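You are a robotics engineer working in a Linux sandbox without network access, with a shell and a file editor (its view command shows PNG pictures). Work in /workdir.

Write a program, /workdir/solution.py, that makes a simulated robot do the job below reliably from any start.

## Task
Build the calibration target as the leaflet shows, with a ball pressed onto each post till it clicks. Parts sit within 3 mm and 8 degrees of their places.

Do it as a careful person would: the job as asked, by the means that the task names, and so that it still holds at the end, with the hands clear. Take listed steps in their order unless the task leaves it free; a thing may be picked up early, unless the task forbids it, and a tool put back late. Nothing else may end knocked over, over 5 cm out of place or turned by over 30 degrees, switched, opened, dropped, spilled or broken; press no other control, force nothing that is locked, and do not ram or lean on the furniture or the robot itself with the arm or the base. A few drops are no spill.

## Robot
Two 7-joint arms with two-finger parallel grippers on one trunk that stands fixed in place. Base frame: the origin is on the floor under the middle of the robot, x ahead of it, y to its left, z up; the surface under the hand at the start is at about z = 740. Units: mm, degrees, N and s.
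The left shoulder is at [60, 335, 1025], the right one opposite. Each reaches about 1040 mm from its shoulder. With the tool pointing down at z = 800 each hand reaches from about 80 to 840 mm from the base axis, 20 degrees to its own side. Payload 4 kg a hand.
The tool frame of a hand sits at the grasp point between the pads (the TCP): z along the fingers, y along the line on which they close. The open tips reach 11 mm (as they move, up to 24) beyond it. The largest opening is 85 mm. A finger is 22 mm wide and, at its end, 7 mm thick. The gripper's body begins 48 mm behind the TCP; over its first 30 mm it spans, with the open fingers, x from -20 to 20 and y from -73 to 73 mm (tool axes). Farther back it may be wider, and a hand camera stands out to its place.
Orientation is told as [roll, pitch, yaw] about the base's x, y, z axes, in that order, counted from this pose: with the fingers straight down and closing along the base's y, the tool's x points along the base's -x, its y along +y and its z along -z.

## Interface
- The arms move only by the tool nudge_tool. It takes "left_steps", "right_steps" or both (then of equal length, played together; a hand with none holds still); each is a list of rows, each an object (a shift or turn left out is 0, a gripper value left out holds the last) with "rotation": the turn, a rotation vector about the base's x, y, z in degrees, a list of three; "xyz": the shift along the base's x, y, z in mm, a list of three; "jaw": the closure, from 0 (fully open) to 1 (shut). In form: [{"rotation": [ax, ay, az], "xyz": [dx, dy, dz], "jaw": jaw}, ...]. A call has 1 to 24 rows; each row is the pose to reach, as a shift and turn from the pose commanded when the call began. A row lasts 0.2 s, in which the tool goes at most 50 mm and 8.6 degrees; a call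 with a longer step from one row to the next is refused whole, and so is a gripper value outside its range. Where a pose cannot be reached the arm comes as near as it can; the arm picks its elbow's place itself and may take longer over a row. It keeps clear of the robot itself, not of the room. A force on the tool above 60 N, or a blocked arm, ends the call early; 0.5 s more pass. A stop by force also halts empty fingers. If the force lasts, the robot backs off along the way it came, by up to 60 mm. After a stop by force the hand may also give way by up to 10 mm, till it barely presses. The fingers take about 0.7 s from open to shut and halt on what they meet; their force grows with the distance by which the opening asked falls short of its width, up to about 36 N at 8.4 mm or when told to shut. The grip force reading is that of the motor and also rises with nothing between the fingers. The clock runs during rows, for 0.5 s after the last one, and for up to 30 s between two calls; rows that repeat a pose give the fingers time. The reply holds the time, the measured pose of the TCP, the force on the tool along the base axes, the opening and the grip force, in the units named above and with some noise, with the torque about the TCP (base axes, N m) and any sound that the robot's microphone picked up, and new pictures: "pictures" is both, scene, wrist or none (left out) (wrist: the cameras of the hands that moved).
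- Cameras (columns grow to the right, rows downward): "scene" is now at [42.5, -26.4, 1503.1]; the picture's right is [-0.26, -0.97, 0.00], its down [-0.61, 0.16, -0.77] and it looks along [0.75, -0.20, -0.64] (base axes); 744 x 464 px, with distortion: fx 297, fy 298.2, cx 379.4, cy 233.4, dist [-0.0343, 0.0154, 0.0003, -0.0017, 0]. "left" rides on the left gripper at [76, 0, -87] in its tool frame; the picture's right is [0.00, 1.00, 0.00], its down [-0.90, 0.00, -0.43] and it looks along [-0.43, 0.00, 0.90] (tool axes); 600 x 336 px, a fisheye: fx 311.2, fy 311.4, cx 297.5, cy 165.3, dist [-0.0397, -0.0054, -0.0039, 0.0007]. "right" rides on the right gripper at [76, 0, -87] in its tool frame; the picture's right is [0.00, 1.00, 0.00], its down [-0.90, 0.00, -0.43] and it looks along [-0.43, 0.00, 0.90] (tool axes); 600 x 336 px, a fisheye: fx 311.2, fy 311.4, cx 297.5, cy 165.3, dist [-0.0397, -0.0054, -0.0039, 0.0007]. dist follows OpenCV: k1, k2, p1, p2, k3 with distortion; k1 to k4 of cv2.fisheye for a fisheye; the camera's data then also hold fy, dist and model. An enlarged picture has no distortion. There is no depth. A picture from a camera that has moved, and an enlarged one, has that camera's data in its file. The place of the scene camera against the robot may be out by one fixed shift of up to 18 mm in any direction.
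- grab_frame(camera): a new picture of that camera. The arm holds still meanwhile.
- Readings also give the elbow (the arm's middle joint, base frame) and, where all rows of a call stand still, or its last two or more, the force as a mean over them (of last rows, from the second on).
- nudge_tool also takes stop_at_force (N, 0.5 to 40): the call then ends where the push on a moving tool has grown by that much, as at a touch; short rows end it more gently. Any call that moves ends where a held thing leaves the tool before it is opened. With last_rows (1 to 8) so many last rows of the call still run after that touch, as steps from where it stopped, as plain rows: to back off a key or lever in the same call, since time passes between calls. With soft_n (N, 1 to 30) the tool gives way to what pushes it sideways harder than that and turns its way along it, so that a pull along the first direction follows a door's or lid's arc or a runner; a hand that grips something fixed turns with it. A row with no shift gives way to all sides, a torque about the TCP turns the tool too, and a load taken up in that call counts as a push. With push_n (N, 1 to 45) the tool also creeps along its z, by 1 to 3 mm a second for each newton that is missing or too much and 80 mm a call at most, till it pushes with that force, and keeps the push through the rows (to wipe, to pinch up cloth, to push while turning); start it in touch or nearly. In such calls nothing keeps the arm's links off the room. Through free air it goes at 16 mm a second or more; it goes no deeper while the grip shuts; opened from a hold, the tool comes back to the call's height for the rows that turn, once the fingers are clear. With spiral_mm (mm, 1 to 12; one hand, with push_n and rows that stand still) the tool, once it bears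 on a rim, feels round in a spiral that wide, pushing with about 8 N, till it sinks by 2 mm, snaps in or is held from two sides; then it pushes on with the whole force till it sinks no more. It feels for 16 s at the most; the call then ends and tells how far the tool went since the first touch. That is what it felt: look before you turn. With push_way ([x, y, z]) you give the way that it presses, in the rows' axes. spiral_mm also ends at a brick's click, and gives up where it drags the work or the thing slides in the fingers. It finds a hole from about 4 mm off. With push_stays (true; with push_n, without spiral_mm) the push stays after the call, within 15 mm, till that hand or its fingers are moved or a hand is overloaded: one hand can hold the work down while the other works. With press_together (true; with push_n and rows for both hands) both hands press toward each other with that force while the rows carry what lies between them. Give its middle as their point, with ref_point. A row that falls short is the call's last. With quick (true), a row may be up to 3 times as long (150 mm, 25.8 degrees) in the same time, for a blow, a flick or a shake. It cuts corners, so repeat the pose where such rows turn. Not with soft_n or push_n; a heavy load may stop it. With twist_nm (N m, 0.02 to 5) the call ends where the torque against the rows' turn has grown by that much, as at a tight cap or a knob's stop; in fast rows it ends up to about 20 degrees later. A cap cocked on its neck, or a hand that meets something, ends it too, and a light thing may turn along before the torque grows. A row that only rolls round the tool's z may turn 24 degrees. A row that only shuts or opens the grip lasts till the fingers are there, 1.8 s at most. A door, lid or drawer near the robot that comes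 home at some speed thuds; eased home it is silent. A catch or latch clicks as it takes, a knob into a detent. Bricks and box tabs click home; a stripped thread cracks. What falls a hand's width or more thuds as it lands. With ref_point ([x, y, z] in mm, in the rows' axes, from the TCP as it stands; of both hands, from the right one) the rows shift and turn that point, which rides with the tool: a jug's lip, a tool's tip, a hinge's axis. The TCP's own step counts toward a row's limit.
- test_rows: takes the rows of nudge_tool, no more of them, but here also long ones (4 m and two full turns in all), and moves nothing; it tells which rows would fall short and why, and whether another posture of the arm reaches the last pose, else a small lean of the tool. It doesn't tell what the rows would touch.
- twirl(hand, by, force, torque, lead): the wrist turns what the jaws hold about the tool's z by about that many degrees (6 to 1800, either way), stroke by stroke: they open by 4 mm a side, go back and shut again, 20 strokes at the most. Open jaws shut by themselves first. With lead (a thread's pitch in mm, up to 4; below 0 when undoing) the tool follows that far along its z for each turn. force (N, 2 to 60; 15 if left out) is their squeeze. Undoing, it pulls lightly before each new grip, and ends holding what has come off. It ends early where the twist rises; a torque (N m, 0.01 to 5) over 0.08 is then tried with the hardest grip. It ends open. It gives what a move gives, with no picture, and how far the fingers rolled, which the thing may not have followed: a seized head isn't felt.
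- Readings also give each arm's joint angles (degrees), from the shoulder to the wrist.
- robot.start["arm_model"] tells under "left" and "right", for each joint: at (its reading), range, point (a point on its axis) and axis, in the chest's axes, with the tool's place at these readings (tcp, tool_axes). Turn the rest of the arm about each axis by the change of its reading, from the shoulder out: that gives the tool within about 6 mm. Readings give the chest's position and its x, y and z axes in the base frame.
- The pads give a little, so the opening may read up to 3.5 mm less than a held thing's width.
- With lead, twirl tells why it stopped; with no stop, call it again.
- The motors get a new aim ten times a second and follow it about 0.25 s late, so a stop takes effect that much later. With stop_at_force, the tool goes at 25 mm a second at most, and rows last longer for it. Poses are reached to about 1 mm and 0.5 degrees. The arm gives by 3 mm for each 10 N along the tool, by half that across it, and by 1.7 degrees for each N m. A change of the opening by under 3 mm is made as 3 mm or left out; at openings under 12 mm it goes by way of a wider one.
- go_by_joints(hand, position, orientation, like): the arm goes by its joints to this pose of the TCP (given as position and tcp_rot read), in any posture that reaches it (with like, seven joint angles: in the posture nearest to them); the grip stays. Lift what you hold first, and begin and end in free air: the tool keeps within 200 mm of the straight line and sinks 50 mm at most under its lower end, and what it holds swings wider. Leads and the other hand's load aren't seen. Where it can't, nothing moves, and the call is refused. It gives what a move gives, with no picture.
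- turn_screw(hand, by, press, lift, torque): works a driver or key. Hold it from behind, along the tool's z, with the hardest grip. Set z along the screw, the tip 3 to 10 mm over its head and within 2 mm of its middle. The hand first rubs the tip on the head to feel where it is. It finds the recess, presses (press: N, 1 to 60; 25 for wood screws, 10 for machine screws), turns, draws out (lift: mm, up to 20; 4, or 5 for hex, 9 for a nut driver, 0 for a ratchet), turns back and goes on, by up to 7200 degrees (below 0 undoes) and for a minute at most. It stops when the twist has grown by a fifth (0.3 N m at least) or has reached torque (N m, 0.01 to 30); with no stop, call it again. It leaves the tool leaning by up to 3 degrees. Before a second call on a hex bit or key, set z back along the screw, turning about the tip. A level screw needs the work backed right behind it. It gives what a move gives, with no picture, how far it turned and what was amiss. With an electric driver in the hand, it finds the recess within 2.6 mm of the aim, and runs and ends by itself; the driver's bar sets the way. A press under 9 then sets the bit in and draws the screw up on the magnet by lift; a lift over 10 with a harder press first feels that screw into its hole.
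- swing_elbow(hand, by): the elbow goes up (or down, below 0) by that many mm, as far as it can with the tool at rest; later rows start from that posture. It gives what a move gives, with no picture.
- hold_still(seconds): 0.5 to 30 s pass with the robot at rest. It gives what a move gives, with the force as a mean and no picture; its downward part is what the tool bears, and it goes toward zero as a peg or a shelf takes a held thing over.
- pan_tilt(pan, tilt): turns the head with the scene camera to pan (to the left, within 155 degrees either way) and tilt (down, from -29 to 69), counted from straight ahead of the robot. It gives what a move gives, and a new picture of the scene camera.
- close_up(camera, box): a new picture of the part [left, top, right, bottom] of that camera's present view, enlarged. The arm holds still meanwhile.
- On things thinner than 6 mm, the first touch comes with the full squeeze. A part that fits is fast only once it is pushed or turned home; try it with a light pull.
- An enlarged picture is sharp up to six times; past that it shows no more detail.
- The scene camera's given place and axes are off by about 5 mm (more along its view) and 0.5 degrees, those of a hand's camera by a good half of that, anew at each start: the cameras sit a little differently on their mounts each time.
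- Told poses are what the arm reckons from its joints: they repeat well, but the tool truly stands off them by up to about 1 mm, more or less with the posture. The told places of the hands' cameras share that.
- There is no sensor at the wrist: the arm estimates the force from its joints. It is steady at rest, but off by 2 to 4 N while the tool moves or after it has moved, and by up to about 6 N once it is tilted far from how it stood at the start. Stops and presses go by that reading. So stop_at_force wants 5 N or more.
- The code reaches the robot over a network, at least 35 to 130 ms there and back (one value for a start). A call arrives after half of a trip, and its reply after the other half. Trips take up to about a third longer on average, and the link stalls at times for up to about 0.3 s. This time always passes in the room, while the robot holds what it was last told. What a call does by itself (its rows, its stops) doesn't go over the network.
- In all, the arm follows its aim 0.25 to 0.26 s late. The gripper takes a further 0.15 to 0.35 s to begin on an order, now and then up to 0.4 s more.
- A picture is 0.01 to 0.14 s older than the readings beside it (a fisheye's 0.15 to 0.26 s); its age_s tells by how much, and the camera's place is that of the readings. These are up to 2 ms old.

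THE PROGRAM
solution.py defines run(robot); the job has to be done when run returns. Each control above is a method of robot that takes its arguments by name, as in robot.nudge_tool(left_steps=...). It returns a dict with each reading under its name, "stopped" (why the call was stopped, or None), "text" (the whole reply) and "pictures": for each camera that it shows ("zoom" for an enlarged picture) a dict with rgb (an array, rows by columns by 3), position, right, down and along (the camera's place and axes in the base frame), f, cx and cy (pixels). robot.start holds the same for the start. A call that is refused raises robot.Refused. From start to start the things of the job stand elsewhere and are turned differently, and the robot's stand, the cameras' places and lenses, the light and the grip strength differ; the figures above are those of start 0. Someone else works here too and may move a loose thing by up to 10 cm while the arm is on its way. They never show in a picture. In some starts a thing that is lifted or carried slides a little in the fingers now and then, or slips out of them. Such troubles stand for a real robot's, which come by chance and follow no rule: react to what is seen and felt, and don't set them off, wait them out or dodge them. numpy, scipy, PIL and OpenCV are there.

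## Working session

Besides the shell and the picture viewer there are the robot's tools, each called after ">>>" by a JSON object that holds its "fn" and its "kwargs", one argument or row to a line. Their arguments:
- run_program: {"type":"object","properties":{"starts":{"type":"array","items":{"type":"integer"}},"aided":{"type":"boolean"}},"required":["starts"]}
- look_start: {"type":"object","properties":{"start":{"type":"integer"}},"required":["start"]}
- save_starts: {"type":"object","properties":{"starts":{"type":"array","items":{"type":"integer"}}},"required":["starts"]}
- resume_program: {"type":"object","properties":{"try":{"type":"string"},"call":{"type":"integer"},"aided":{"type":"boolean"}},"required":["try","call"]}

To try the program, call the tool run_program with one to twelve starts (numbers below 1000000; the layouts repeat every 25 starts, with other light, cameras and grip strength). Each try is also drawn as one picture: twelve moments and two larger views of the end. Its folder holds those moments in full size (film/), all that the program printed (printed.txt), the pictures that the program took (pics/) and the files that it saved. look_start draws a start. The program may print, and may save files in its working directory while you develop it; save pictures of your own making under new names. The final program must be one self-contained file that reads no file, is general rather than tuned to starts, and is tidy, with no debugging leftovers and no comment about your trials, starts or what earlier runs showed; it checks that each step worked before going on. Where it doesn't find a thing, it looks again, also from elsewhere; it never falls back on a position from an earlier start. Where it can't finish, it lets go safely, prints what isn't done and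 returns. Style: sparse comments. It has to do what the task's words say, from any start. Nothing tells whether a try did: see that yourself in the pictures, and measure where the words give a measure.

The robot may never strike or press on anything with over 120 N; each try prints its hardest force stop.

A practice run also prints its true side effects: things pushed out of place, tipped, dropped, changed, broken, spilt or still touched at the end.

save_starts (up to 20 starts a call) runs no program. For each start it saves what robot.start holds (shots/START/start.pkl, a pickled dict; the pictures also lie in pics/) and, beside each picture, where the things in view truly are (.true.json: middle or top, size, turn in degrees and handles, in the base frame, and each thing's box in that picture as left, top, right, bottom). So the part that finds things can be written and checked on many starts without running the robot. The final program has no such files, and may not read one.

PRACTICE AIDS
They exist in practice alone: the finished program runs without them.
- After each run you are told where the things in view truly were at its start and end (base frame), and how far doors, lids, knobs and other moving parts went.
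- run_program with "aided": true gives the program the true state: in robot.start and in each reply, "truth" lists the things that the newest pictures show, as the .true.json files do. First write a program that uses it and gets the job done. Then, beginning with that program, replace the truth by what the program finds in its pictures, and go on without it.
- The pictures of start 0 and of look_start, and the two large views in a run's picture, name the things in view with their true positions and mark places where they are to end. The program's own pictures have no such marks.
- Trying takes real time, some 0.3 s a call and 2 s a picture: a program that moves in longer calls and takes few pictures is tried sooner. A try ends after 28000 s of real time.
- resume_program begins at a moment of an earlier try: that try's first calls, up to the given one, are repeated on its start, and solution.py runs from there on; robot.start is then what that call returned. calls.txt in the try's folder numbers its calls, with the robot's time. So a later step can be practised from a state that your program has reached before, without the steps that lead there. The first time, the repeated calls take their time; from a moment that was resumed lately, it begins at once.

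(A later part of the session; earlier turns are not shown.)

```bash
cd /workdir && cat src/40_arm.py src/70_bench.py
```

```text
# ---------------------------------------------------------------- the robot

CAMERA_MOUNT = pose([76.0, 0, -87], turn(Y * -25.5) @ turn(Z * 90))
FULL_OPENING, GAP, PINCH = 85.0, 7.5, 4.2


def tip_depth(opening):
    """How far the fingertips reach beyond the TCP."""
    return 11 + np.sqrt(57.15 ** 2 - (opening / 2 - 5.5) ** 2) - 43.5


def finger_solids(opening):
    half, tip = opening / 2, tip_depth(opening)
    pad = corners([-11, half, tip - 38], [11, half + 7.5, tip])
    back = np.vstack([corners([-8, half + 7, tip - 16], [8, half + 8, tip - 15]), corners([-14, half + 2, tip - 46], [14, half + 15, tip - 36])])
    links = np.vstack([corners([-14, half + 8, tip - 52], [14, half + 30, tip - 36]), corners([-20, half + 4, tip - 52], [20, half + 14, tip - 38]),
                       corners([-20, 8, -100], [20, 68, -78])])
    return [Solid(points * [1, side, 1]) for side in (1, -1) for points in (pad, back, links)]


BODY_SOLIDS = [Solid(corners([-20, -20, -80], [20, 20, -48])), prism(disc(39, 12), -142, -78), prism(disc(47, 12), -355, -142),
               Solid(corners([-56, -19, -132], [-30, 19, -86])), Solid(corners([30, -47, -186], [84, 47, -137])),
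               Solid(place(CAMERA_MOUNT, corners([-14, -14, -27], [14, 14, 1])))]


def skin(solids, spacing):
    """Points on the surfaces of solids."""
    points = []
    for solid in solids:
        for a, b, c in solid.points[ConvexHull(solid.points).simplices]:
            n = int(max(np.linalg.norm([b - a, c - a, c - b], axis=1)) / spacing) + 1
            points += [a + (i * (b - a) + j * (c - a)) / n for i in range(n + 1) for j in range(n + 1 - i)]
    points = np.vstack([s.points for s in solids] + [np.array(points)])
    count = sum(len(s.points) for s in solids)
    first = np.unique(np.round(points[count:] / spacing), axis=0, return_index=True)[1]
    return np.vstack([points[:count], points[count:][first]])


BODY_SKIN = skin(BODY_SOLIDS, 14.0)


@functools.cache
def hand_skin(opening):
    """Points on the pads, which reach farther as they close, and on the rest of the hand."""
    fingers = finger_solids(opening)
    pads = skin(fingers[0::3], 5.0) + Z * (tip_depth(max(opening - 12, 0)) - tip_depth(opening))
    return pads, np.vstack([skin(fingers[1::3] + fingers[2::3], 11.0), BODY_SKIN])


def lean_and_yaw(R):
    lean = swing(-Z, R[:, 2])
    return turn_of(lean), heading(lean.T @ R @ DOWN)


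def between(A, B, extra_yaw=0.0, step=40.0, step_turn=7.0):
    """Tool poses from A (left out) to B."""
    (lean_a, yaw_a), (lean_b, yaw_b) = lean_and_yaw(A[:3, :3]), lean_and_yaw(B[:3, :3])
    way, lean, yaw = B[:3, 3] - A[:3, 3], lean_b - lean_a, wrap(yaw_b - yaw_a) + extra_yaw
    n = int(max(np.linalg.norm(way) / step, (np.linalg.norm(lean) + abs(yaw)) / step_turn)) + 1
    s = np.arange(1, n + 1)[:, None] / n
    return pose(A[:3, 3] + s * way, turn(lean_a + s * lean) @ turn((yaw_a + s * yaw) * Z) @ DOWN)


def pixel_box(lens, points, T):
    """The box round these points in a picture of that fisheye at pose T, kept inside the picture."""
    q = place(inv(T), points)
    radius = np.hypot(q[:, 0], q[:, 1])
    ray = np.arctan2(radius, q[:, 2])
    bent = ray * (1 + lens["dist"][0] * ray ** 2 + lens["dist"][1] * ray ** 4)
    pixels = q[:, :2] * (bent / (radius + 1e-9))[:, None] * lens["f"] + [lens["cx"], lens["cy"]]
    size = np.array(lens["rgb"].shape[1::-1])
    half = np.clip(np.ptp(pixels, axis=0).max() / 2, 25, size.min() / 2 - 1)
    middle = np.clip((pixels.min(0) + pixels.max(0)) / 2, half + 0.5, size - half - 0.5)
    return np.r_[middle - half, middle + half].tolist()


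def told_pose(picture):
    axes = np.array([picture["right"], picture["down"], picture["along"]]).T
    return pose(picture["position"], Rotation.from_matrix(axes).as_matrix())


class Link:
    """The robot's controls, its latest readings and what it has heard."""

    def __init__(self, robot):
        self.robot, self.readings, self.heard = robot, dict(robot.start), ""

    def __call__(self, control, **arguments):
        try:
            reply = getattr(self.robot, control)(**arguments)
        except self.robot.Refused as refusal:
            raise Trouble(f"{control} was refused: {refusal}")
        self.readings.update(reply)
        self.heard += f" {reply.get('heard', '')}"
        return reply


class Arm:
    UPPER, FORE, WRIST = 420.8, 314.3, 309.5
    SWIVELS = (20.0, 0.0, 45.0)

    def __init__(self, link, name):
        self.link, self.name, self.side = link, name, 1 if name == "left" else -1
        self.lens = link.robot.start["pictures"][name]
        self.shoulder = np.add(link.readings["chest position"], link.robot.start["arm_model"][name]["point"][1])
        self.mount, self.gains, self.still = CAMERA_MOUNT, np.ones(3), True
        self.part, self.grip, self.held, self.unreached = None, None, None, []
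        self.rest = pose([300, 570 * self.side, 1060], turn(X * -18 * self.side) @ turn(Z * 75 * self.side) @ DOWN)

    def reading(self, what):
        return np.array(self.link.readings[f"{self.name}_{what}"], float)

    @property
    def pose(self):
        return pose(self.reading("position"), Rotation.from_euler("xyz", self.reading("tcp_rot"), degrees=True).as_matrix() @ DOWN)

    @property
    def opening(self):
        return float(self.reading("gripper_width"))

    @property
    def twisted(self):
        """Whether the shoulder has turned over, which leaves its first joint little room."""
        return self.reading("joint angles")[1] < 0

    def joints(self, T, swivel):
        """Joint angles for tool poses with the elbow swung outward from the top, and the elbow's height."""
        R = T[..., :3, :3] @ np.diag([-1.0, -1, 1])
        wrist = T[..., :3, 3] - self.WRIST * R[..., 2] - self.shoulder
        span = np.linalg.norm(wrist, axis=-1, keepdims=True)
        line = wrist / span
        up = unit(Z - line * line[..., 2:])
        aside = np.cos(np.radians(swivel)) * up + np.sin(np.radians(swivel)) * self.side * np.cross(up, line)
        spread = np.clip((self.UPPER ** 2 + span ** 2 - self.FORE ** 2) / (2 * self.UPPER * span), -1, 0.99999)
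        upper = spread * line + np.sqrt(1 - spread ** 2) * aside
        fore = unit(wrist - self.UPPER * upper)
        hinge = unit(np.cross(upper, fore))
        level = unit(np.cross(Z, upper))
        M = np.stack([np.cross(hinge, fore), hinge, fore], -2) @ R
        q = np.degrees(np.stack([
            -np.arctan2(upper[..., 1], upper[..., 0]), np.arccos(upper[..., 2]),
            np.arctan2(np.sum(np.cross(level, hinge) * upper, -1), np.sum(level * hinge, -1)),
            np.arccos(np.clip((span[..., 0] ** 2 - self.UPPER ** 2 - self.FORE ** 2) / (2 * self.UPPER * self.FORE), -1, 1)),
            np.arctan2(M[..., 1, 2], M[..., 0, 2]), np.arccos(np.clip(M[..., 2, 2], -1, 1)),
            np.arctan2(M[..., 2, 1], -M[..., 2, 0])], -1))
        q[..., 0::2] *= self.side
        return q, self.shoulder[2] + self.UPPER * upper[..., 2]

    def roll(self, T):
        return self.joints(T, self.SWIVELS[0])[0][..., 6]

    def margins(self, T, swivel, roll=True):
        q = self.joints(T, swivel)[0]
        room = [q[..., 3] - 15, 143 - q[..., 3], 116 - q[..., 5], q[..., 5] - 10, 170 - np.abs(q[..., 4])]
        wrist = (T[..., :3, 3] - self.WRIST * T[..., :3, 2]) * [1, 1, 0]
        room += [(np.linalg.norm(wrist - body * [1, -1, 0], axis=-1) - 200) / 4 for body in (self.shoulder, 0 * Z)]
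        return np.min(room + ([165 - np.abs(q[..., 6])] if roll else []), 0)

    def ease(self, T, roll=True):
        """Degrees left to the nearest joint limit at these tool poses."""
        return np.max([self.margins(T, s, roll) - abs(s - self.SWIVELS[0]) / 5 for s in self.SWIVELS], 0)

    def posture(self, T):
        return self.joints(T, max(self.SWIVELS, key=lambda s: min(self.margins(T, s), 25) - abs(s - self.SWIVELS[0]) / 5))

    def drawn_in(self, T, by):
        """The pose moved toward the shoulder by that much, or by more if it is out of reach."""
        wrist = T[:3, 3] - self.WRIST * T[:3, 2] - self.shoulder
        out = np.hypot(wrist[0], wrist[1])
        most = np.sqrt(max((self.UPPER + self.FORE - 8) ** 2 - wrist[2] ** 2, 0))
        return shifted(T, -wrist * [1, 1, 0] / out * max(min(by, out - 380), out - most, 0))

    def path(self, start, stations, step):
        """Tool poses from start through the stations, turning the way round that the last joint allows."""
        roll, poses = self.reading("joint angles")[6], []
        for goal in stations:
            if poses and np.allclose(start, goal, atol=0.01):
                continue
            options = []
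            for extra in (0, 360, -360):
                way = between(start, goal, extra, step, step / 40 * 4 + 3)
                rolls = np.unwrap(self.roll(np.r_[[start], way]), period=360)
                end = rolls[-1] - rolls[0] + roll + wrap(rolls[0] - roll)
                options.append((abs(end - self.posture(goal)[0][6]), way, end))
            _, way, roll = min(options, key=lambda option: option[0])
            poses.append(way)
            start = goal
        return np.concatenate(poses)

    def follow(self, poses, **options):
        """Runs through the poses, a row each. Tells whether it was stopped."""
        base = self.pose
        for first in range(0, len(poses), 24):
            chunk = poses[first:first + 24]
            rows = [{"xyz": (T[:3, 3] - base[:3, 3]).tolist(), "rotation": turn_of(T[:3, :3] @ base[:3, :3].T).tolist()} for T in chunk]
            stopped = self.link("nudge_tool", **{self.name + "_steps": rows}, **options)["stopped"]
            base, self.still = chunk[-1], False
            if "left the tool" in str(stopped):
                self.settle()
            self.check_hold()
            if stopped or not self.is_at(base, 4.0, 2.0):
                break
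        return bool(stopped)

    def move(self, goal, step=40.0):
        for _ in range(3):
            if self.follow(between(self.pose, goal, step=step)):
                raise Trouble(f"the {self.name} hand was stopped")
            if self.is_at(goal, 2.0):
                return

    def feel(self, goal, step, force):
        """Goes gently toward a pose. Tells whether it met something."""
        return self.follow(between(self.pose, goal, step=step), stop_at_force=force)

    def rise(self, by):
        self.move(shifted(self.pose, Z * by), step=12.0)

    def press(self, force, rows=6, **options):
        self.follow([self.pose] * rows, push_n=force, push_way=[0, 0, -1], **options)

    def check_hold(self):
        if self.part and self.opening < self.grip.width - PINCH + 1.5:
            raise Trouble(f"the {self.release().name} part slipped out of the {self.name} hand")

    def release(self):
        part, self.part = self.part, None
        self.set_opening(self.grip.width + 2 * GAP)
        return part

    def is_at(self, T, distance=3.0, degrees=1.5):
        now = self.pose
        return np.linalg.norm(now[:3, 3] - T[:3, 3]) < distance and twist(now, T) < degrees

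    def jump(self, goal):
        """Goes to a pose in free air by the joints, into the preferred posture."""
        angles = Rotation.from_matrix(goal[:3, :3] @ DOWN).as_euler("xyz", degrees=True)
        self.link("go_by_joints", hand=self.name, position=goal[:3, 3].tolist(), orientation=angles.tolist(),
                  like=self.posture(goal)[0].tolist())
        self.still = False

    def raise_elbow(self):
        low = self.posture(self.pose)[1] - self.reading("elbow")[2]
        if low > 50:
            self.link("swing_elbow", hand=self.name, by=float(low))

    def set_opening(self, opening):
        if abs(opening - self.opening) > 2:
            self.link("nudge_tool", **{self.name + "_steps": [{"jaw": float(np.clip(1 - opening / FULL_OPENING, 0, 1))}]})
            self.still = False

    def settle(self):
        if not self.still:
            self.link("hold_still", seconds=0.5)
            self.still = True
            self.check_hold()

    def look(self, points):
        """An enlarged picture of these points by the hand's camera."""
        self.settle()
        T = self.pose @ self.mount
        picture = self.link("close_up", camera=self.name, box=pixel_box(self.lens, points, T))["pictures"]["zoom"]
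        view = View(picture, T)
        view.rgb *= self.gains
        view.screens = [(solid, self.pose) for solid in finger_solids(max(self.opening - 1, 0)) + BODY_SOLIDS[:2]]
        return view

    def calibrate(self):
        """Finds the camera's place on the hand from the open pads. Gives the share of edge found and that place."""
        views = [self.look(place(self.pose, corners([-14, y - 10, -28], [14, y + 10, 14]))) for y in (46, -46)]
        for view in views:
            view.T, view.screens = CAMERA_MOUNT, []
        pads, upward = SHAPES["pads"], pose(R=DOWN)
        starts = [shifted(slides(view, pads, upward, 14, 1)[0], view.T[:3, 2] * depth) for view in views for depth in (-4, 0, 4)]
        T, share, _ = best_fit(views, pads, starts, [9, 9, 9, 0.3, 0.3, 0.3], reaches=(6, 3, 1.5, 0.7, 0.4), pivot=DOWN @ CAMERA_MOUNT[:3, 3])
        return share, inv(T @ upward) @ CAMERA_MOUNT




# ---------------------------------------------------------------- keeping track of the bench

SEATS = ("tile", "blue", "green", "yellow", "red", "red ball", "yellow ball", "green ball", "blue ball")


def part_for(seat):
    return seat.split()[-1]


def seat_poses(seat):
    """The poses on the plate at which a part sits in that seat."""
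    if seat == "tile":
        return pose(-Z * POCKET_DEPTH)[None]
    length, _, symmetry, socket = POSTS[seat.split()[0]]
    height, step = (length - PIN_LENGTH + BALL_FLAT, 15) if part_for(seat) == "ball" else (0, symmetry)
    return pose([*socket, height - SOCKET_DEPTH], turn(np.arange(0, 360, step)[:, None] * Z))


def level_fit(view, thing, radius, twist=4.0):
    """Refits a thing at its height and tilt. Gives its pose, the share of edge found and the number of edge points."""
    starts = [thing.T] + level_slides(view, thing.shape, thing.T, radius, 2)
    return best_fit([view], thing.shape, starts, [4, 4, 0.3, 0.01, 0.01, 0.01 if thing.name == "ball" else twist], reaches=(3, 1.5, 0.8, 0.5))


class Bench:
    """What is known of the things on the table, and the looks and moves that keep it up to date."""

    def __init__(self, robot):
        self.link = Link(robot)
        self.arms = [Arm(self.link, name) for name in HANDS]
        self.plate = self.leaflet = self.ground = None
        self.boards, self.loose, self.seated, self.misses = [], [], {}, []
        self.scene_fix = np.eye(4)

    def supports(self):
        return [self.plate] * bool(self.plate) + self.boards

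    def mounted(self):
        return [Thing(part_for(seat), self.plate.T @ T) for seat, T in self.seated.items()]

    def things(self):
        return self.supports() + [self.leaflet] * bool(self.leaflet) + self.mounted() + self.loose

    def relief(self, *without):
        return Relief([thing for thing in self.things() if thing not in without], self.ground)

    def wanted(self, name):
        """How many of these parts have to lie loose."""
        held = sum(arm.part.name == name for arm in self.arms if arm.part)
        return sum(part_for(seat) == name and seat not in self.seated for seat in SEATS) - held

    def go(self, arm, goal, level=CEILING):
        """Moves one hand through free air, with the other one out of its way."""
        for other in self.arms:
            if other is not arm and goal is not arm.rest:
                self.park(other)
        for attempt in range(3):
            awry = arm.twisted and not arm.part and attempt < 2
            if arm.is_at(goal) and not awry:
                return
            if awry or attempt == 2:
                self.regain(arm)
            way = route(arm, goal, self.relief(), level, 20.0 if arm.part else 40.0)
            if arm.follow(way):
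                raise Trouble(f"the {arm.name} hand was stopped on its way")
            arm.settle()
            note("go", arm.name, attempt, len(way), arm.is_at(goal), (arm.posture(arm.pose)[1] - arm.reading("elbow")[2]).round())
            arm.raise_elbow()
        if not arm.is_at(goal):
            arm.unreached.append(goal)
            raise Trouble(f"the {arm.name} hand cannot get there")

    def regain(self, arm):
        """Takes an arm out of an awkward posture."""
        for _ in range(4):
            arm.follow(route(arm, arm.rest, self.relief(), CEILING + 100, 30.0))
            if arm.pose[2, 3] > CEILING + 90:
                note("jump", arm.name, arm.pose[:3, 3], arm.reading("joint angles"))
                return arm.jump(arm.rest)
            self.link("swing_elbow", hand=arm.name, by=-40.0)

    def park(self, arm):
        self.go(arm, arm.rest)

    def scene(self, pan=0.0, down=51.0):
        """The head's view, with the hands out of it."""
        for arm in self.arms:
            self.park(arm)
        if np.abs(np.subtract(self.link.readings["head pan, tilt"], [pan, down])).max() > 0.5:
            self.link("pan_tilt", pan=pan, tilt=down)
        lens, tiles = self.link.robot.start["pictures"]["scene"], []
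        for side in itertools.product((-1, 1), repeat=2):
            middle = [lens["cx"], lens["cy"]] + lens["f"] * np.multiply(side, [0.375, 0.22])
            half = lens["f"] * np.array([0.385, 0.24])
            box = np.clip(np.r_[middle - half, middle + half], 0, lens["rgb"].shape[1::-1] * 2)
            tiles.append(self.link("close_up", camera="scene", box=box.tolist())["pictures"]["zoom"])
        view = mosaic(tiles, told_pose(tiles[0]) @ self.scene_fix)
        view.rgb *= balance(view, self.relief())
        return view

    def screened(self, view, subject):
        """The view, knowing which things may hide the subject."""
        things = [thing for thing in self.things() if thing not in self.loose or subject not in self.supports()]
        things = [thing for thing in things if np.linalg.norm(thing.middle - subject.middle) > 3 and thing not in self.boards]
        view.screens += [(solid, thing.T) for thing in things for solid in thing.shape.cover]
        view.screens += [(solid, arm.pose @ arm.held) for arm in self.arms if arm.part and arm.part is not subject for solid in arm.part.shape.cover]
        return view

    def look(self, arm, thing, margin):
        return self.screened(arm.look(thing.box(margin)), thing)

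    def overview(self, point, radius, arms=None):
        """Goes to see a piece of the table from above. Gives the arm and its view."""
        relief = self.relief()
        options = [(arm, *viewpoints(arm, point, 1.9 * radius, [(0, 22)], relief)) for arm in arms or self.arms]
        arm, T, _, _ = min(options, key=lambda option: option[3].min(initial=np.inf))
        if not len(T):
            raise Trouble("no hand can look there")
        self.go(arm, T[0])
        return arm, arm.look(point + at_height(disc(radius, 8), 0))

    def prepare(self, view):
        """Calibrates the cameras and measures the things that lie under the parts."""
        self.leaflet = find_leaflet(view)[1]
        self.leaflet.doubt = 30.0
        for arm in self.arms:
            self.calibrate(arm)
        self.find_plate(view)
        self.find_boards(view)
        T, share = register(view, self.supports())
        note("register", round(share, 2), T[:3, 3] - view.eye)
        self.scene_fix = inv(view.T) @ T
        view.T = T
        share, self.leaflet = find_leaflet(view)
        note("leaflet", round(share, 2), show(self.leaflet.T))

    def calibrate(self, arm):
        arm.set_opening(FULL_OPENING)
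        results = []
        for x, y, yaw in ((380, 220, 90), (380, 360, 110), (420, 120, 60), (340, 420, 20)):
            self.go(arm, pose([x, y * arm.side, CEILING + 60], turn(Z * yaw * arm.side) @ DOWN))
            results.append(arm.calibrate())
            note("calibrate", arm.name, round(results[-1][0], 2), results[-1][1][:3, 3])
            if results[-1][0] > 0.7:
                break
        arm.mount = max(results, key=lambda result: result[0])[1]
        gains = balance(arm.look(place(arm.pose, corners([-50, -70, 150], [70, 70, 150]))), self.relief())
        arm.gains = gains / gains.mean()
        note("gains", arm.gains)

    def find_plate(self, scene):
        for rough in plate_places(scene):
            _, view = self.overview(rough[:3, 3], 150)
            share, plate = fixture(view, "plate", turned(rough, (-3, 3, 177, 183)), 45)
            note("plate", round(share, 2), show(plate.T))
            if share > 0.4:
                self.plate = plate
                return
        raise Trouble("the plate is not to be seen")

    def find_boards(self, scene):
        self.boards = []
        for rough in board_places(scene):
            names = [name for name in BOARDS if name not in [board.name for board in self.boards]]
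            if names and np.linalg.norm(rough[:2, 3] - self.plate.T[:2, 3]) > 130:
                _, view = self.overview(rough[:3, 3], 175)
                fits = [fixture(view, name, turned(rough, range(0, 360, 90)), 45) for name in names]
                share, board = max(fits, key=lambda found: found[0])
                note("board", [round(f[0], 2) for f in fits], board.name, show(board.T))
                self.boards += [board] * int(share > 0.4)

    def survey(self):
        """Brings all up to date from the head's view."""
        view = self.scene()
        if self.ground is None:
            self.prepare(view)
        self.loose = []
        if not self.stays(view, self.plate):
            self.find_plate(view)
        if not all([self.stays(view, board) for board in self.boards]):
            self.find_boards(view)
        if not self.stays(view, self.leaflet):
            self.leaflet = find_leaflet(view)[1]
        for seat, thing in zip(list(self.seated), self.mounted()):
            note("seated", seat, round(presence(view, thing), 2))
            if presence(view, thing) < 0.25:
                del self.seated[seat]
        self.ground = hull_of(view, self.spot(view))

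    def stays(self, scene, thing):
        scene.screens = []
        T, share, _ = fit([self.screened(scene, thing)], thing.shape, thing.T, [3, 3, 0.01, 0.002, 0.002, 1], reaches=(3, 2, 1))
        scene.screens = []
        note("stays", thing.name, round(share, 2), (T[:3, 3] - thing.T[:3, 3]).round(1))
        return share > 0.35 and np.abs(place(T, thing.shape.points) - place(thing.T, thing.shape.points)).max() < 6

    def spot(self, view):
        """Adds the loose parts that the view shows. Gives the mask of foreign things."""
        def cover(things, mask):
            for thing in things:
                view.silhouette(thing.shape.cover, thing.T, mask)
            return mask

        taken = cover([self.leaflet] + self.mounted() + self.loose, np.zeros(view.rgb.shape[:2], np.uint8))
        strange = foreign(view, cover(self.supports(), taken.copy()))
        level = view.on_level(np.stack(np.meshgrid(*map(np.arange, taken.shape[::-1])), -1), TABLE + 25)
        taken |= strange | (np.abs(level[..., 0] - 640) > 400) | (np.abs(level[..., 1]) > 800)
        for solid, T in view.screens:
            view.silhouette([solid], T, taken)
        supports = Relief(self.supports())
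        for name in ("tile", *POSTS, "ball"):
            missing = self.wanted(name) - sum(thing.name == name for thing in self.loose)
            if missing > 0:
                free = 1 - spread(taken, 1)
                found = find_post(view, name, free, supports) if name in POSTS else FINDERS[name](view, free, supports)
                found = [(score - 0.12 * self.missed(thing), score, thing) for score, thing in found
                         if free[cover([thing], np.zeros_like(free)) > 0].sum() > 0.4 * cover([thing], np.zeros_like(free)).sum()]
                found.sort(key=lambda item: -item[0])
                note("spot", name, [(round(score, 2), thing.middle.round().tolist(), round(tilt(thing.T))) for _, score, thing in found[:missing + 1]])
                new = [thing for _, score, thing in found if score > {"tile": 0.4, "ball": 0.3}.get(name, 0.2)][:missing]
                self.loose += new
                cover(new, taken)
        return strange

    def missed(self, thing):
        return sum(name == thing.name and np.linalg.norm(middle - thing.middle) < 20 for name, middle in self.misses)

    def search(self, name):
        """The loose parts of that name. If none is known, it looks from elsewhere."""
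        heads = [(35.0, 45.0), (-35.0, 45.0)]
        spots = [np.array([x, y, TABLE]) for y in (0, 280, -280, 560, -560) for x in (740, 450)]
        while not any(thing.name == name for thing in self.loose):
            if heads:
                self.spot(self.scene(*heads.pop(0)))
            elif spots:
                _, view = self.overview(spots.pop(0), 190)
                view.rgb *= balance(view, self.relief())
                self.spot(view)
            else:
                raise Lost(f"no {name} part is to be found")
        return [thing for thing in self.loose if thing.name == name]

    def inspect(self, part):
        """Measures a loose part from several sides."""
        relief, sides = self.relief(), four_sides if part.name == "ball" else two_sides
        arm, _, stations = min(((arm, *sides(arm, part.middle, relief)) for arm in self.arms), key=lambda option: option[1])
        if not len(stations):
            raise Trouble(f"no hand can look at the {part.name} part")
        views, radius = [], np.linalg.norm(part.shape.points - part.shape.middle, axis=1).max() + 16
        for T in sorted(stations, key=lambda T: abs(arm.roll(T) - arm.reading("joint angles")[6])):
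            self.go(arm, T)
            across = swing(Z, place(T, arm.mount[:3, 3]) - part.middle)[:, :2]
            views.append(self.screened(arm.look(part.middle + disc(radius, 8) @ across.T), part))
        if part.name == "ball":
            T, share = fit_ball(views, part.middle)
        elif part.name == "tile":
            starts = [part.T] + [T for view in views for T in level_slides(view, part.shape, part.T, 8, 1)]
            T, share, _ = best_fit(views, part.shape, starts, [4, 4, 4, 8, 8, 8])
        else:
            T, share = fit_post(views, [colour_share(part.name, view.rgb) for view in views], part.name, part.middle, None, 22)[0]
        note("inspect", part.name, arm.name, round(share, 2), show(T), "was", show(part.T))
        if share < 0.3:
            raise Trouble(f"the {part.name} part is not where it seemed")
        part.T, part.doubt = rested(part.shape, T), 0.0
```

```bash
cd /workdir && cat src/60_survey.py; cat t8.py; cat dbg.py; cat ed.py
```

```text
# ---------------------------------------------------------------- finding things

def mosaic(pictures, T):
    """One view from enlarged pictures of one camera."""
    f = pictures[0]["f"]
    centres = np.array([[p["cx"], p["cy"]] for p in pictures]) * [[f / p["f"]] for p in pictures]
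    sizes = np.array([p["rgb"].shape[1::-1] for p in pictures]) * [[f / p["f"]] for p in pictures]
    centre = centres.max(0)
    size = (centre - centres + sizes).max(0).astype(int)
    rgb = np.zeros((size[1], size[0], 3), np.uint8)
    for p, own in zip(pictures, centres):
        warp = np.c_[np.eye(2) * f / p["f"], centre - own + (f / p["f"] - 1) / 2]
        cv2.warpAffine(p["rgb"], warp, size, rgb, cv2.INTER_LINEAR, cv2.BORDER_TRANSPARENT)
    return View({"rgb": rgb, "f": f, "cx": centre[0], "cy": centre[1]}, T)


def overhead(view, level, cell=3.0, size=(460, 300)):
    """The picture as it would look from far above, if all lay at that level."""
    far = 1e5
    T = pose([650, 0, level + far], np.array([-Y, -X, -Z]).T)
    top = View({"rgb": np.zeros((size[1], size[0], 3)), "f": far / cell, "cx": size[0] / 2, "cy": size[1] / 2}, T)
    grid = np.stack(np.meshgrid(*map(np.arange, size)), -1)
    top.rgb = view.sample(view.project(top.on_level(grid, level)), cv2.GaussianBlur(view.rgb, (0, 0), 1.0))
    return top


def sweep(view, outline, level, yaws, count):
    """The likeliest places of a level outline anywhere on the table."""
    top = overhead(view, level)
    shape = Shape("outline", [], [Solid(corners([-1, -1, -1], [1, 1, 1]))], outline)
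    found = [vote for yaw in yaws for vote in votes(top, shape, pose([650, 0, level], turn(Z * yaw)), 560, 4)]
    best = []
    for _, T in sorted(found, key=lambda vote: -vote[0]):
        if len(best) < count and all(np.linalg.norm(T[:3, 3] - other[:3, 3]) > 60 for other in best):
            best.append(T)
    return best


def fixture(view, name, starts, radius, reaches=(7, 4, 2, 1)):
    """The share of edge found for the best fit of a thing that stands level, and that thing."""
    shape = SHAPES[name]
    starts = [moved for T in starts for moved in level_slides(view, shape, T, radius, 2)]
    T, share, _ = best_fit([view], shape, starts, [20, 20, 0.01, 0.002, 0.002, 5], reaches=reaches)
    return share, Thing(name, T)


def plate_places(view):
    outline = [drawn(rectangle(*PLATE_SIZE), 0, 8, PLAIN), drawn(rectangle(46, 46), 0, 6, PLAIN)]
    outline += [drawn(disc(10, 8) + post[3], 0, 9, PLAIN) for post in POSTS.values()]
    return sweep(view, joined(outline), TABLE + PLATE_HEIGHT, np.arange(0, 180, 4), 4)


def board_places(view):
    outline = drawn(rectangle(BOARD_SIZE, BOARD_SIZE), 0, 10, PLAIN)
    return [shifted(T, -Z * BOARD_HEIGHT) for T in sweep(view, outline, TABLE + BOARD_HEIGHT, np.arange(0, 90, 3), 4)]


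def find_leaflet(view):
    outline = drawn(np.array([[220.0, 60], [-220, 60], [-210, 0], [210, 0]]), 0, 8, PLAIN)
    outline = tuple(column[outline[0][:, 1] < 59] for column in outline)
    _, rough = fixture(view, "leaflet", sweep(view, outline, TABLE, np.arange(-135, -44, 2), 6), 30)
    return fixture(view, "leaflet", [rough.T @ pose(Y * y) for y in (-20, -15, -10, -5, 0, 5)], 1, (2, 1, 1))


def register(view, things):
    """The pose of the camera that best puts these things where the picture shows them."""
    edges = [(thing.T, *thing.shape.edges(place(inv(thing.T), view.eye))) for thing in things]
    lines = joined([(place(T, points), along @ T[:3, :3].T, out @ T[:3, :3].T, kind) for T, points, along, out, kind in edges])
    group = Shape("group", [], [Solid(lines[0])], lines)
    starts = [slides(view, group, pose(view.T[:3, 2] * depth), 45, 1)[0] for depth in range(-24, 25, 12)]
    T, share, _ = best_fit([view], group, starts, [20, 20, 20, 1, 1, 1], reaches=(6, 4, 2, 1))
    return inv(T) @ view.T, share


def balance(view, relief):
    """Gains that give the bare table in this view its usual colour."""
    points = at_height(np.mgrid[330:800:12, -550:550:12].reshape(2, -1).T, TABLE)
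    pixels = view.project(points)
    pixels = pixels[view.inside(pixels) & (relief.height(points, 26) <= TABLE) & ~view.hidden(points)]
    return WOOD / np.median(view.sample(pixels[None])[0], 0) if len(pixels) > 20 else np.ones(3)


def foreign(view, known):
    """Where the view shows large things other than the table and those that are known."""
    tint = np.log(cv2.GaussianBlur(view.rgb, (0, 0), 1.5) + 8) - np.log(WOOD + 8)
    plain = (np.abs(tint[..., 0] - tint[..., 2]) < 0.16) & (np.abs(tint[..., 0] - tint[..., 1]) < 0.09)
    size = 32 * view.scale(view.aim)
    return spread(1 - spread((plain | (spread(known, 4) > 0)).astype(np.uint8), size), size + 2)


def hull_of(view, mask):
    """A map of how high the things in the mask, or beyond the view, may stand."""
    xy = np.stack(np.mgrid[:Relief.SIZE[0]:5, :Relief.SIZE[1]:5], -1) * Relief.CELL + Relief.CORNER + 4
    standing, ground = xy[..., 0] > 300, np.full(xy.shape[:2], TABLE, np.float32)
    for z in np.arange(TABLE, TABLE + 270, 15):
        pixels = view.project(np.dstack([xy, np.full(xy.shape[:2], z)]))
        standing &= (view.sample(pixels, mask) > 0) | ~view.inside(pixels)
        ground[standing] = z + 15
    return ground.repeat(5, 0).repeat(5, 1)


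def set_down(view, name, T, supports):
    """The pose moved along the line of sight till the part rests on the table or on a support."""
    shape, options = SHAPES[name], []
    drop = T[2, 3] - place(T, shape.body)[:, 2].min()
    for level in (TABLE + PLATE_HEIGHT, TABLE + BOARD_HEIGHT, TABLE):
        options.append(lowered(view, shape, T, level + drop))
        body = place(options[-1], shape.body)
        if supports.height(body[body[:, 2] < level + 1.5].mean(0)) >= level - 1:
            break
    return options[-1]


def outline_match(view, share, shape, T, radius):
    """Slides a shape's silhouette over an image of how well the colour suits. Gives the score and the shifted pose."""
    middle = place(T, shape.middle)
    shrink = min(1.0, 1.2 / view.scale(middle))
    key = shape.name, round(shrink, 1)
    if key not in view.memory:
        view.memory[key] = np.pad(cv2.resize(share, None, fx=key[1], fy=key[1], interpolation=cv2.INTER_AREA) - 0.3, 200)
    scale = view.scale(middle) * key[1]
    pixels = [(view.project(place(T, solid.points)) + 0.5) * key[1] + 199.5 for solid in shape.solids[:2]]
    low, high = np.floor(np.vstack(pixels).min(0)).astype(int), np.ceil(np.vstack(pixels).max(0)).astype(int) + 1
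    span = int(radius * scale) + 1
    if low.min() < span or np.any(high + span > view.memory[key].shape[::-1]):
        return 0.0, T
    mask = np.zeros((high - low)[::-1], np.uint8)
    for p in pixels:
        cv2.fillConvexPoly(mask, cv2.convexHull(np.round((p - low) * 8).astype(np.int32)), 1, shift=3)
    window = view.memory[key][low[1] - span:high[1] + span, low[0] - span:high[0] + span]
    _, score, _, best = cv2.minMaxLoc(cv2.matchTemplate(window, mask.astype(np.float32), cv2.TM_CCORR))
    return score / scale ** 2, shifted(T, view.T[:3, :2] @ (np.array(best) - span) / scale)


def meeting(views, points):
    """The point nearest to the lines of sight through these points."""
    across = [np.eye(3) - np.outer(ray, ray) for ray in (unit(p - view.eye) for view, p in zip(views, points))]
    return np.linalg.solve(sum(across) + 1e-3 * np.eye(3), sum(A @ p for A, p in zip(across, points)) + 1e-3 * np.mean(points, 0))


def fit_post(views, shares, name, middle, supports, radius):
    """Poses that the post near middle may have, with their share of edge found, the likeliest first."""
    shape, (_, foot, symmetry, _) = SHAPES[name], POSTS[name]
    flat_down = turn(Z * -np.degrees(np.arctan2(*(foot[0] + foot[1])[::-1])))
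    rough = []
    for R in leaning((90, 72, 108) + ((50, 25) if len(views) > 1 else ()), 12) @ flat_down:
        T = pose(middle - R @ shape.middle, R)
        scores, poses = zip(*(outline_match(view, share, shape, T, radius) for view, share in zip(views, shares)))
        T = pose(meeting(views, [place(moved, shape.middle) for moved in poses]) - R @ shape.middle, R)
        rough.append((sum(scores), set_down(views[0], name, T, supports) if len(views) == 1 else T))
    best = rough[:1]
    for score, T in sorted(rough, key=lambda found: -found[0]):
        if len(best) < 4 and all(angle(T[:3, 2], other[:3, 2]) > 40 for _, other in best):
            best.append((score, T))
    top = max(score for score, _ in best)
    found = []
    for score, T in best:
        if score >= top - 0.25 * abs(top):
            upright = tilt(T) < 1
            slack = [4, 4, 4 if len(views) > 1 else 0.2] + ([0.3, 0.3, 15] if upright else [8, 8, 8])
            for _ in range(1 if upright else 2):
                T, share, _ = best_fit(views, shape, turned(T, np.arange(0, symmetry, 20 if upright else 30)), slack)
            found.append((share + 0.5 * score / max(top, 1) + 0.03 * upright, T, share))
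    return [item[1:] for item in sorted(found, key=lambda item: -item[0])]


def find_post(view, name, free, supports):
    """Things that may be this post, the likeliest first."""
    share = colour_share(name, view.rgb) * free
    count, labels, stats, centres = cv2.connectedComponentsWithStats(spread((share > 0.5).astype(np.uint8), 2))
    found = []
    for k in sorted(range(1, count), key=lambda k: -stats[k, 4])[:4]:
        middle = view.on_level(centres[k], TABLE + 25)
        if 120 < stats[k, 4] / view.scale(middle) ** 2 < 3500:
            view.memory = {}
            own = np.where(free, share * (labels == k), 0.3).astype(np.float32)
            # A standing post looks much like one that lies pointing away; standing is the safer guess.
            for T, edge in fit_post([view], [own], name, middle, supports, 25)[:2]:
                found.append((edge + 0.1 * (tilt(T) < 5), Thing(name, T, 5.0 if tilt(T) < 5 else 7.0)))
    return sorted(found, key=lambda item: -item[0])


def bright_spots(view, free, radius, count):
    """Pixels in the middle of whitish patches of about that radius (mm)."""
    white = np.log(view.rgb.min(-1) + 8)
    size = radius * view.scale(view.aim)
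    return peaks((cv2.GaussianBlur(white, (0, 0), 0.45 * size) - cv2.GaussianBlur(white, (0, 0), 1.3 * size)) * free, 0.8 * size, count)


def pallor(view, centre):
    """How white a ball at this place looks, from 0 to 1."""
    across = swing(Z, view.eye - centre)[:, :2]
    rgb = view.sample(view.project(centre + np.vstack([disc(r, 12) for r in (3, 7, 10.5)]) @ across.T)[None])[0] + 8
    return np.mean((rgb.min(1) > 0.72 * rgb.max(1)) & (rgb.min(1) > 0.55 * rgb.max()) & (rgb.max() > 1.05 * WOOD[0]))


def find_balls(view, free, supports):
    shape, found = SHAPES["ball"], []
    for pixel in bright_spots(view, free, BALL_RADIUS, 24):
        T = set_down(view, "ball", pose(view.on_level(pixel, TABLE + BALL_FLAT)), supports)
        T, share, _ = best_fit([view], shape, level_slides(view, shape, T, 8, 2), [5, 5, 0.1, 0.01, 0.01, 0.01], reaches=(3, 1.5))
        found.append((share * pallor(view, T[:3, 3]), Thing("ball", set_down(view, "ball", T, supports), 3.0)))
    return distinct(found, 20)


def hole_contrast(view, centre, frames):
    """How clearly a dark hole shows in a ball that is turned in these ways."""
    marks = at_height(np.vstack([disc(1.8, 8), disc(5.0, 12)]), -BALL_FLAT)
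    grey = view.sample(view.project(place(pose(centre, frames), marks)), np.log(view.rgb.mean(-1) + 8))
    facing = np.sum(-frames[:, :, 2] * unit(view.eye - centre + BALL_FLAT * frames[:, :, 2]), -1)
    contrast = np.percentile(grey[:, 8:], 20, axis=1) - grey[:, :8].mean(1)
    return np.where(facing > 0.12, np.minimum(contrast, 0.5) - 0.08, 0)


def outline_cut(view, centre, frames):
    """How much better the outline suits a ball that is turned in these ways, with its flat, than a whole sphere."""
    sight, radii = unit(view.eye - centre), np.arange(11.0, 15.5, 0.1)
    out = unit(at_height(disc(1, 120), 0)) @ swing(Z, sight).T
    profile = cv2.blur(view.sample(view.project(centre + out[:, None] * radii[:, None])), (1, 3))
    contrast = np.linalg.norm(np.gradient(profile, axis=1), axis=-1) / (np.linalg.norm(profile, axis=-1) + 40)
    strength = cv2.dilate(contrast / (contrast.max(1, keepdims=True) + 0.01), np.ones((1, 3)))
    across, along = -frames[:, :, 2] @ out.T, np.abs(frames[:, :, 2] @ sight)[:, None]
    dip = np.arccos(np.minimum(BALL_FLAT / BALL_RADIUS / np.hypot(across, along), 1)) - np.arctan2(along, across)
    radius = BALL_RADIUS * np.cos(np.maximum(dip, 0))
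    cut, whole = (strength[np.arange(len(out)), np.searchsorted(radii, r - 0.05)] for r in (radius, BALL_RADIUS))
    return 0.05 * np.sum((cut - whole) * np.clip(BALL_RADIUS - radius - 0.3, 0, 0.7), 1)


def fit_ball(views, middle):
    """The pose of the ball that lies near middle, and its share of edge found."""
    shape, slack = SHAPES["ball"], [4, 4, 4, 0.01, 0.01, 0.01]
    fits = [best_fit([view], shape, slides(view, shape, pose(middle), 16, 3), slack, reaches=(3, 1.5, 0.7, 0.4)) for view in views]
    clear = [(view, T[:3, 3]) for view, (T, share, _) in zip(views, fits) if share > 0.5]
    while True:
        if len(clear) < 2:
            return pose(middle), 0.0
        centre = meeting(*zip(*clear))
        apart = [np.linalg.norm(np.cross(centre - seen, unit(seen - view.eye))) for view, seen in clear]
        if max(apart) < 3.5:
            break
        del clear[np.argmax(apart)]
    frames = np.array(leaning(range(36, 181, 4), 4))
    signs = sum(hole_contrast(view, seen, frames) + outline_cut(view, seen, frames) for view, seen in clear)
    note("flat", [round(f[1], 2) for f in fits], "apart", np.round(apart, 1), signs.max().round(2), tilt(frames[signs.argmax()]).round(), centre)
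    return pose(centre, frames[signs.argmax()] if signs.max() > 0.06 else None), max(share for _, share, _ in fits)


def distinct(found, distance):
    best = []
    for score, thing in sorted(found, key=lambda item: -item[0]):
        if all(np.linalg.norm(thing.middle - other.middle) > distance for _, other in best):
            best.append((score, thing))
    return best


def chequers(views, poses):
    """How clearly the tile's pattern shows at these poses."""
    cells = SQUARE * (np.mgrid[0:4, 0:4].reshape(2, -1).T[1:] - 1.5)
    black = (np.abs(cells[:, None] - BLACK_SQUARES).sum(-1) < 1).any(1)
    total = 0
    for view in views:
        grey = view.sample(view.project(place(poses, at_height(cells, TILE_HEIGHT))), np.log(view.rgb.mean(-1) + 8))
        total += grey[:, ~black].mean(1) - grey[:, black].mean(1) - grey[:, ~black].std(1) - grey[:, black].std(1)
    return total / len(views)


def tile_poses(views, tops):
    """The poses that best explain the pattern with the middle of its face near one of these points."""
    turns = np.array([swing(Z, R[:, 2]) @ turn(Z * yaw) for R in leaning((20,), 45) for yaw in range(0, 360, 10)])
    found = []
    for top in tops:
        poses = pose(top - TILE_HEIGHT * turns[:, :, 2], turns)
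        score = chequers(views, poses)
        found += [(score[k], poses[k]) for k in np.argsort(-score)[:2]]
    return [T for _, T in sorted(found, key=lambda item: -item[0])]


def pattern_spots(view, free, count):
    """Pixels amid small black squares on white."""
    grey = np.log(view.rgb.max(-1) + 8)
    size = SQUARE * view.scale(view.aim)
    dark = np.clip(-spread(-spread(grey, 0.9 * size), 0.9 * size) - grey - 0.5, 0, 0.6) * free
    return peaks(cv2.GaussianBlur(dark, (0, 0), 1.2 * size), 2 * size, count)


def find_tile(view, free, supports):
    shape, found = SHAPES["tile"], []
    offsets = at_height(np.mgrid[-9:10:3, -9:10:3].reshape(2, -1).T, 0)
    for pixel in pattern_spots(view, free, 3):
        poses = [set_down(view, "tile", T, supports) for T in tile_poses([view], view.on_level(pixel, TABLE + 24) + offsets)[:3]]
        T, share, _ = best_fit([view], shape, poses, [4, 4, 1, 10, 10, 8], reaches=(3, 2, 1))
        found.append((share, Thing("tile", T, 3.0)))
    return distinct(found, 30)



FINDERS = {"tile": find_tile, "ball": find_balls}


def presence(view, thing):
    """How well the view's colours suit a part at its pose, from 0 to 1."""
    if thing.name == "ball":
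        return pallor(view, thing.middle)
    if thing.name == "tile":
        return float(chequers([view], shifted(thing.T, at_height(np.mgrid[-3:4, -3:4].reshape(2, -1).T, 0))).max())
    axis = place(thing.T, np.arange(SOCKET_DEPTH + 2, POSTS[thing.name][0] - PIN_LENGTH)[:, None] * Z)
    return 1.5 * np.mean(colour_share(thing.name, view.sample(view.project(axis)[None])) > 0.3)


def rested(shape, T):
    """A measured pose, made to stand exactly on its support where it nearly does."""
    if tilt(T) < 3:
        T = pose(T[:3, 3], swing(T[:3, 2], Z) @ T[:3, :3])
    body = place(T, shape.body)
    levels = TABLE + np.array([0, BOARD_HEIGHT, PLATE_HEIGHT]) - body[:, 2].min()
    sunk = levels[np.abs(levels).argmin()]
    return shifted(T, Z * sunk) if abs(sunk) < 2.5 and tilt(T) < 3 else T


def sits_at(part, goal):
    off = inv(goal) @ part.T
    return np.linalg.norm(place(off, part.shape.middle) - part.shape.middle) < 2.5 and tilt(off) < 4 and \
        (part.name in ("ball", "blue") or abs(heading(off)) < 7)


def gripped(part, T):
    """A part's pose in the tool's frame after the pads have centred and squared it."""
    R = T[:3, :3]
    k = np.abs(R[1]).argmax()
    if part.name == "tile" or (part.name in POSTS and k == 2):
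        R = swing(R[:, k] * np.sign(R[1, k]), Y) @ R
    elif part.name in POSTS:
        R = swing(R[:, 2], R[:, 2] * [1, 0, 1]) @ R
    middle = place(T, part.shape.middle) * [1, 0, 1]
    return pose(middle - R @ part.shape.middle, R)
exec(open('dbg.py').read())
d=sys.argv[1]
for n in map(int,sys.argv[2:]):
    b,part=restore(d,n); B=Builder(b); t=time.time()
    p=B.plan_aside(part)
    print(n,part.middle.round(),p and (round(p.cost,1),p.arm.name,p.grip.opening,att(part.T@p.grasp),p.grip.hold(p.grasp).round(1),round(tilt(p.goal))),round(time.time()-t,1)); t=time.time()
    R=b.relief(part); sh=drag_shifts(part,R,b.arms); print('    ',np.round(sh[:4])[:,:2].tolist(),round(time.time()-t,1),end=' ')
    try: a,T,s=best_drag(part,sh,R,b.arms); print(a.name,att(T),(T[:3,3]+T[:3,2]*tip_depth(0)-part.middle).round(),s.round(),round(time.time()-t,1))
    except Trouble as e: print(e)
import pickle,numpy as np,cv2,glob,sys,json,os,time
for f in sorted(glob.glob('/workdir/src/[1-8]*.py'))+['/workdir/src/devlog.py']: exec(compile(open(f).read(),f,'exec'))
np.set_printoptions(precision=2,suppress=True,linewidth=200,legacy='1.25')
told=told_pose
def overlay(view,shape,T,img=None,k=1):
    if img is None: img=cv2.resize(np.clip(view.rgb*1.1,0,255).astype(np.uint8),None,fx=k,fy=k,interpolation=cv2.INTER_CUBIC)
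    m=Marks(view,shape,T,0.8)
    if m.count:
        miss,v=m.match(T,max(.45,1.3/m.scale))
        for p,w in zip(m.pixels,v):
            cv2.circle(img,tuple(np.round(((p+.5)*k-.5)*8).astype(int)),10,(0,255,0) if w>.5 else (255,0,255),-1,cv2.LINE_AA,3)
    return img
def sheet(ims,cols,out='/workdir/pics/m.png',size=None,labels=None):
    ims=[np.clip(i,0,255).astype(np.uint8) for i in ims]
    if size: ims=[cv2.resize(i,(size,int(size*i.shape[0]/i.shape[1])),interpolation=cv2.INTER_AREA) for i in ims]
    h=max(i.shape[0] for i in ims); w=max(i.shape[1] for i in ims); rows=-(-len(ims)//cols)
    W=np.zeros((h*rows,w*cols,3),np.uint8)
    for k,i in enumerate(ims):
        i=np.ascontiguousarray(i)
        if labels: cv2.putText(i,str(labels[k]),(3,14),0,.45,(255,255,0),1)
        W[k//cols*h:k//cols*h+i.shape[0],k%cols*w:k%cols*w+i.shape[1]]=i
    cv2.imwrite(out,W[...,::-1])
def rundir(d): return sorted(glob.glob(f'/workdir/runs/{d}'))[-1]
def load(d):
    f=open(rundir(d)+'/log.pkl','rb'); out=[]
    try:
        while True: out.append(pickle.load(f))
    except EOFError: pass
    return out[0],out[1:]
@functools.cache
def picmap(d):
    ns=[n for n,c in enumerate(load(d)[1],1) if not isinstance(c[2],str) and c[2].get('pictures')]
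    fs=sorted([f for f in glob.glob(rundir(d)+'/pics/*.png') if not os.path.basename(f).startswith('000')],key=lambda f:int(os.path.basename(f).split('_')[0]))
    if len(ns)!=len(fs): print('picture count differs',len(ns),len(fs))
    return dict(zip(ns,fs))
def pic(d,n,cam='zoom'): return cv2.imread(picmap(d)[n])[...,::-1].copy()
def tcp(r,h): return pose(r[h+'_position'],Rotation.from_euler('xyz',r[h+'_tcp_rot'],degrees=True).as_matrix()@DOWN)
def true_things(s):
    th={}
    for c in ['scene','left','right']:
        for t in json.load(open(f'/workdir/shots/{s%25}/pics/000_{c}.true.json'))['things']: th[(t['name'],tuple(t['centre']))]=t
    return list(th.values())
class End(BaseException): pass
class Replay:
    """Serves a run's recorded replies in order."""
    class Refused(Exception): pass
    def __init__(s,d,upto=1e9): s.d=d; s.start,s.calls=load(d); s.upto=upto; _N[0]=0
    def __getattr__(s,name):
        def call(**k):
            if _N[0]>=min(s.upto,len(s.calls)): raise End()
            nm,kk,r=s.calls[_N[0]]; _N[0]+=1
            if nm!=name: print('DIVERGED at',_N[0],nm,name); raise End()
            if isinstance(r,str): raise s.Refused(r)
            for c,p in (r.get('pictures') or {}).items(): p['rgb']=pic(s.d,_N[0],c)
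            return r
        return call
def replay(d,upto=1e9):
    b=Bench(Replay(d,upto))
    try: Builder(b).build()
    except End: pass
    return b
def pics(d,ns,cols=4,size=450): sheet([pic(d,n) for n in ns],cols,size=size,labels=ns)
def snapshots(d,upto=1e9):
    """The bench after each inspection of a run (replayed with the code of that run)."""
    import io,contextlib
    g={}; exec(compile(open(rundir(d)+'/solution.py').read(),'s','exec'),g)
    out={}; old=g['Bench'].inspect
    def ins(self,part):
        old(self,part)
        out[_N[0]]=dict(plate=self.plate.T,boards=[(t.name,t.T) for t in self.boards],leaflet=self.leaflet.T,loose=[(t.name,t.T,t.doubt) for t in self.loose],k=self.loose.index(part),seated=dict(self.seated),ground=self.ground)
    g['Bench'].inspect=ins
    with contextlib.redirect_stdout(io.StringIO()):
        try: g['Builder'](g['Bench'](Replay(d,upto))).build()
        except End: pass
    pickle.dump(out,open(rundir(d)+'/snaps.pkl','wb')); return out
def restore(d,n):
    s=pickle.load(open(rundir(d)+'/snaps.pkl','rb'))[n]; b=Bench(Replay(d))
    b.plate=Thing('plate',s['plate']); b.boards=[Thing(*t) for t in s['boards']]; b.leaflet=Thing('leaflet',s['leaflet'])
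    b.loose=[Thing(*t) for t in s['loose']]; b.seated=s['seated']; b.ground=s['ground']
    return b,b.loose[s['k']]
def sub(p,*pairs):
    p='/workdir/src/'+p.replace('.py','')+'.py'; s=open(p).read()
    for a,b in zip(pairs[::2],pairs[1::2]):
        assert a in s,(p,a)
        s=s.replace(a,b,1)
    open(p,'w').write(s)
def cut(p,a,b,new):
    p='/workdir/src/'+p.replace('.py','')+'.py'; s=open(p).read(); i=s.index(a); j=s.index(b,i) if b else len(s)
    open(p,'w').write(s[:i]+new+s[j:])
```

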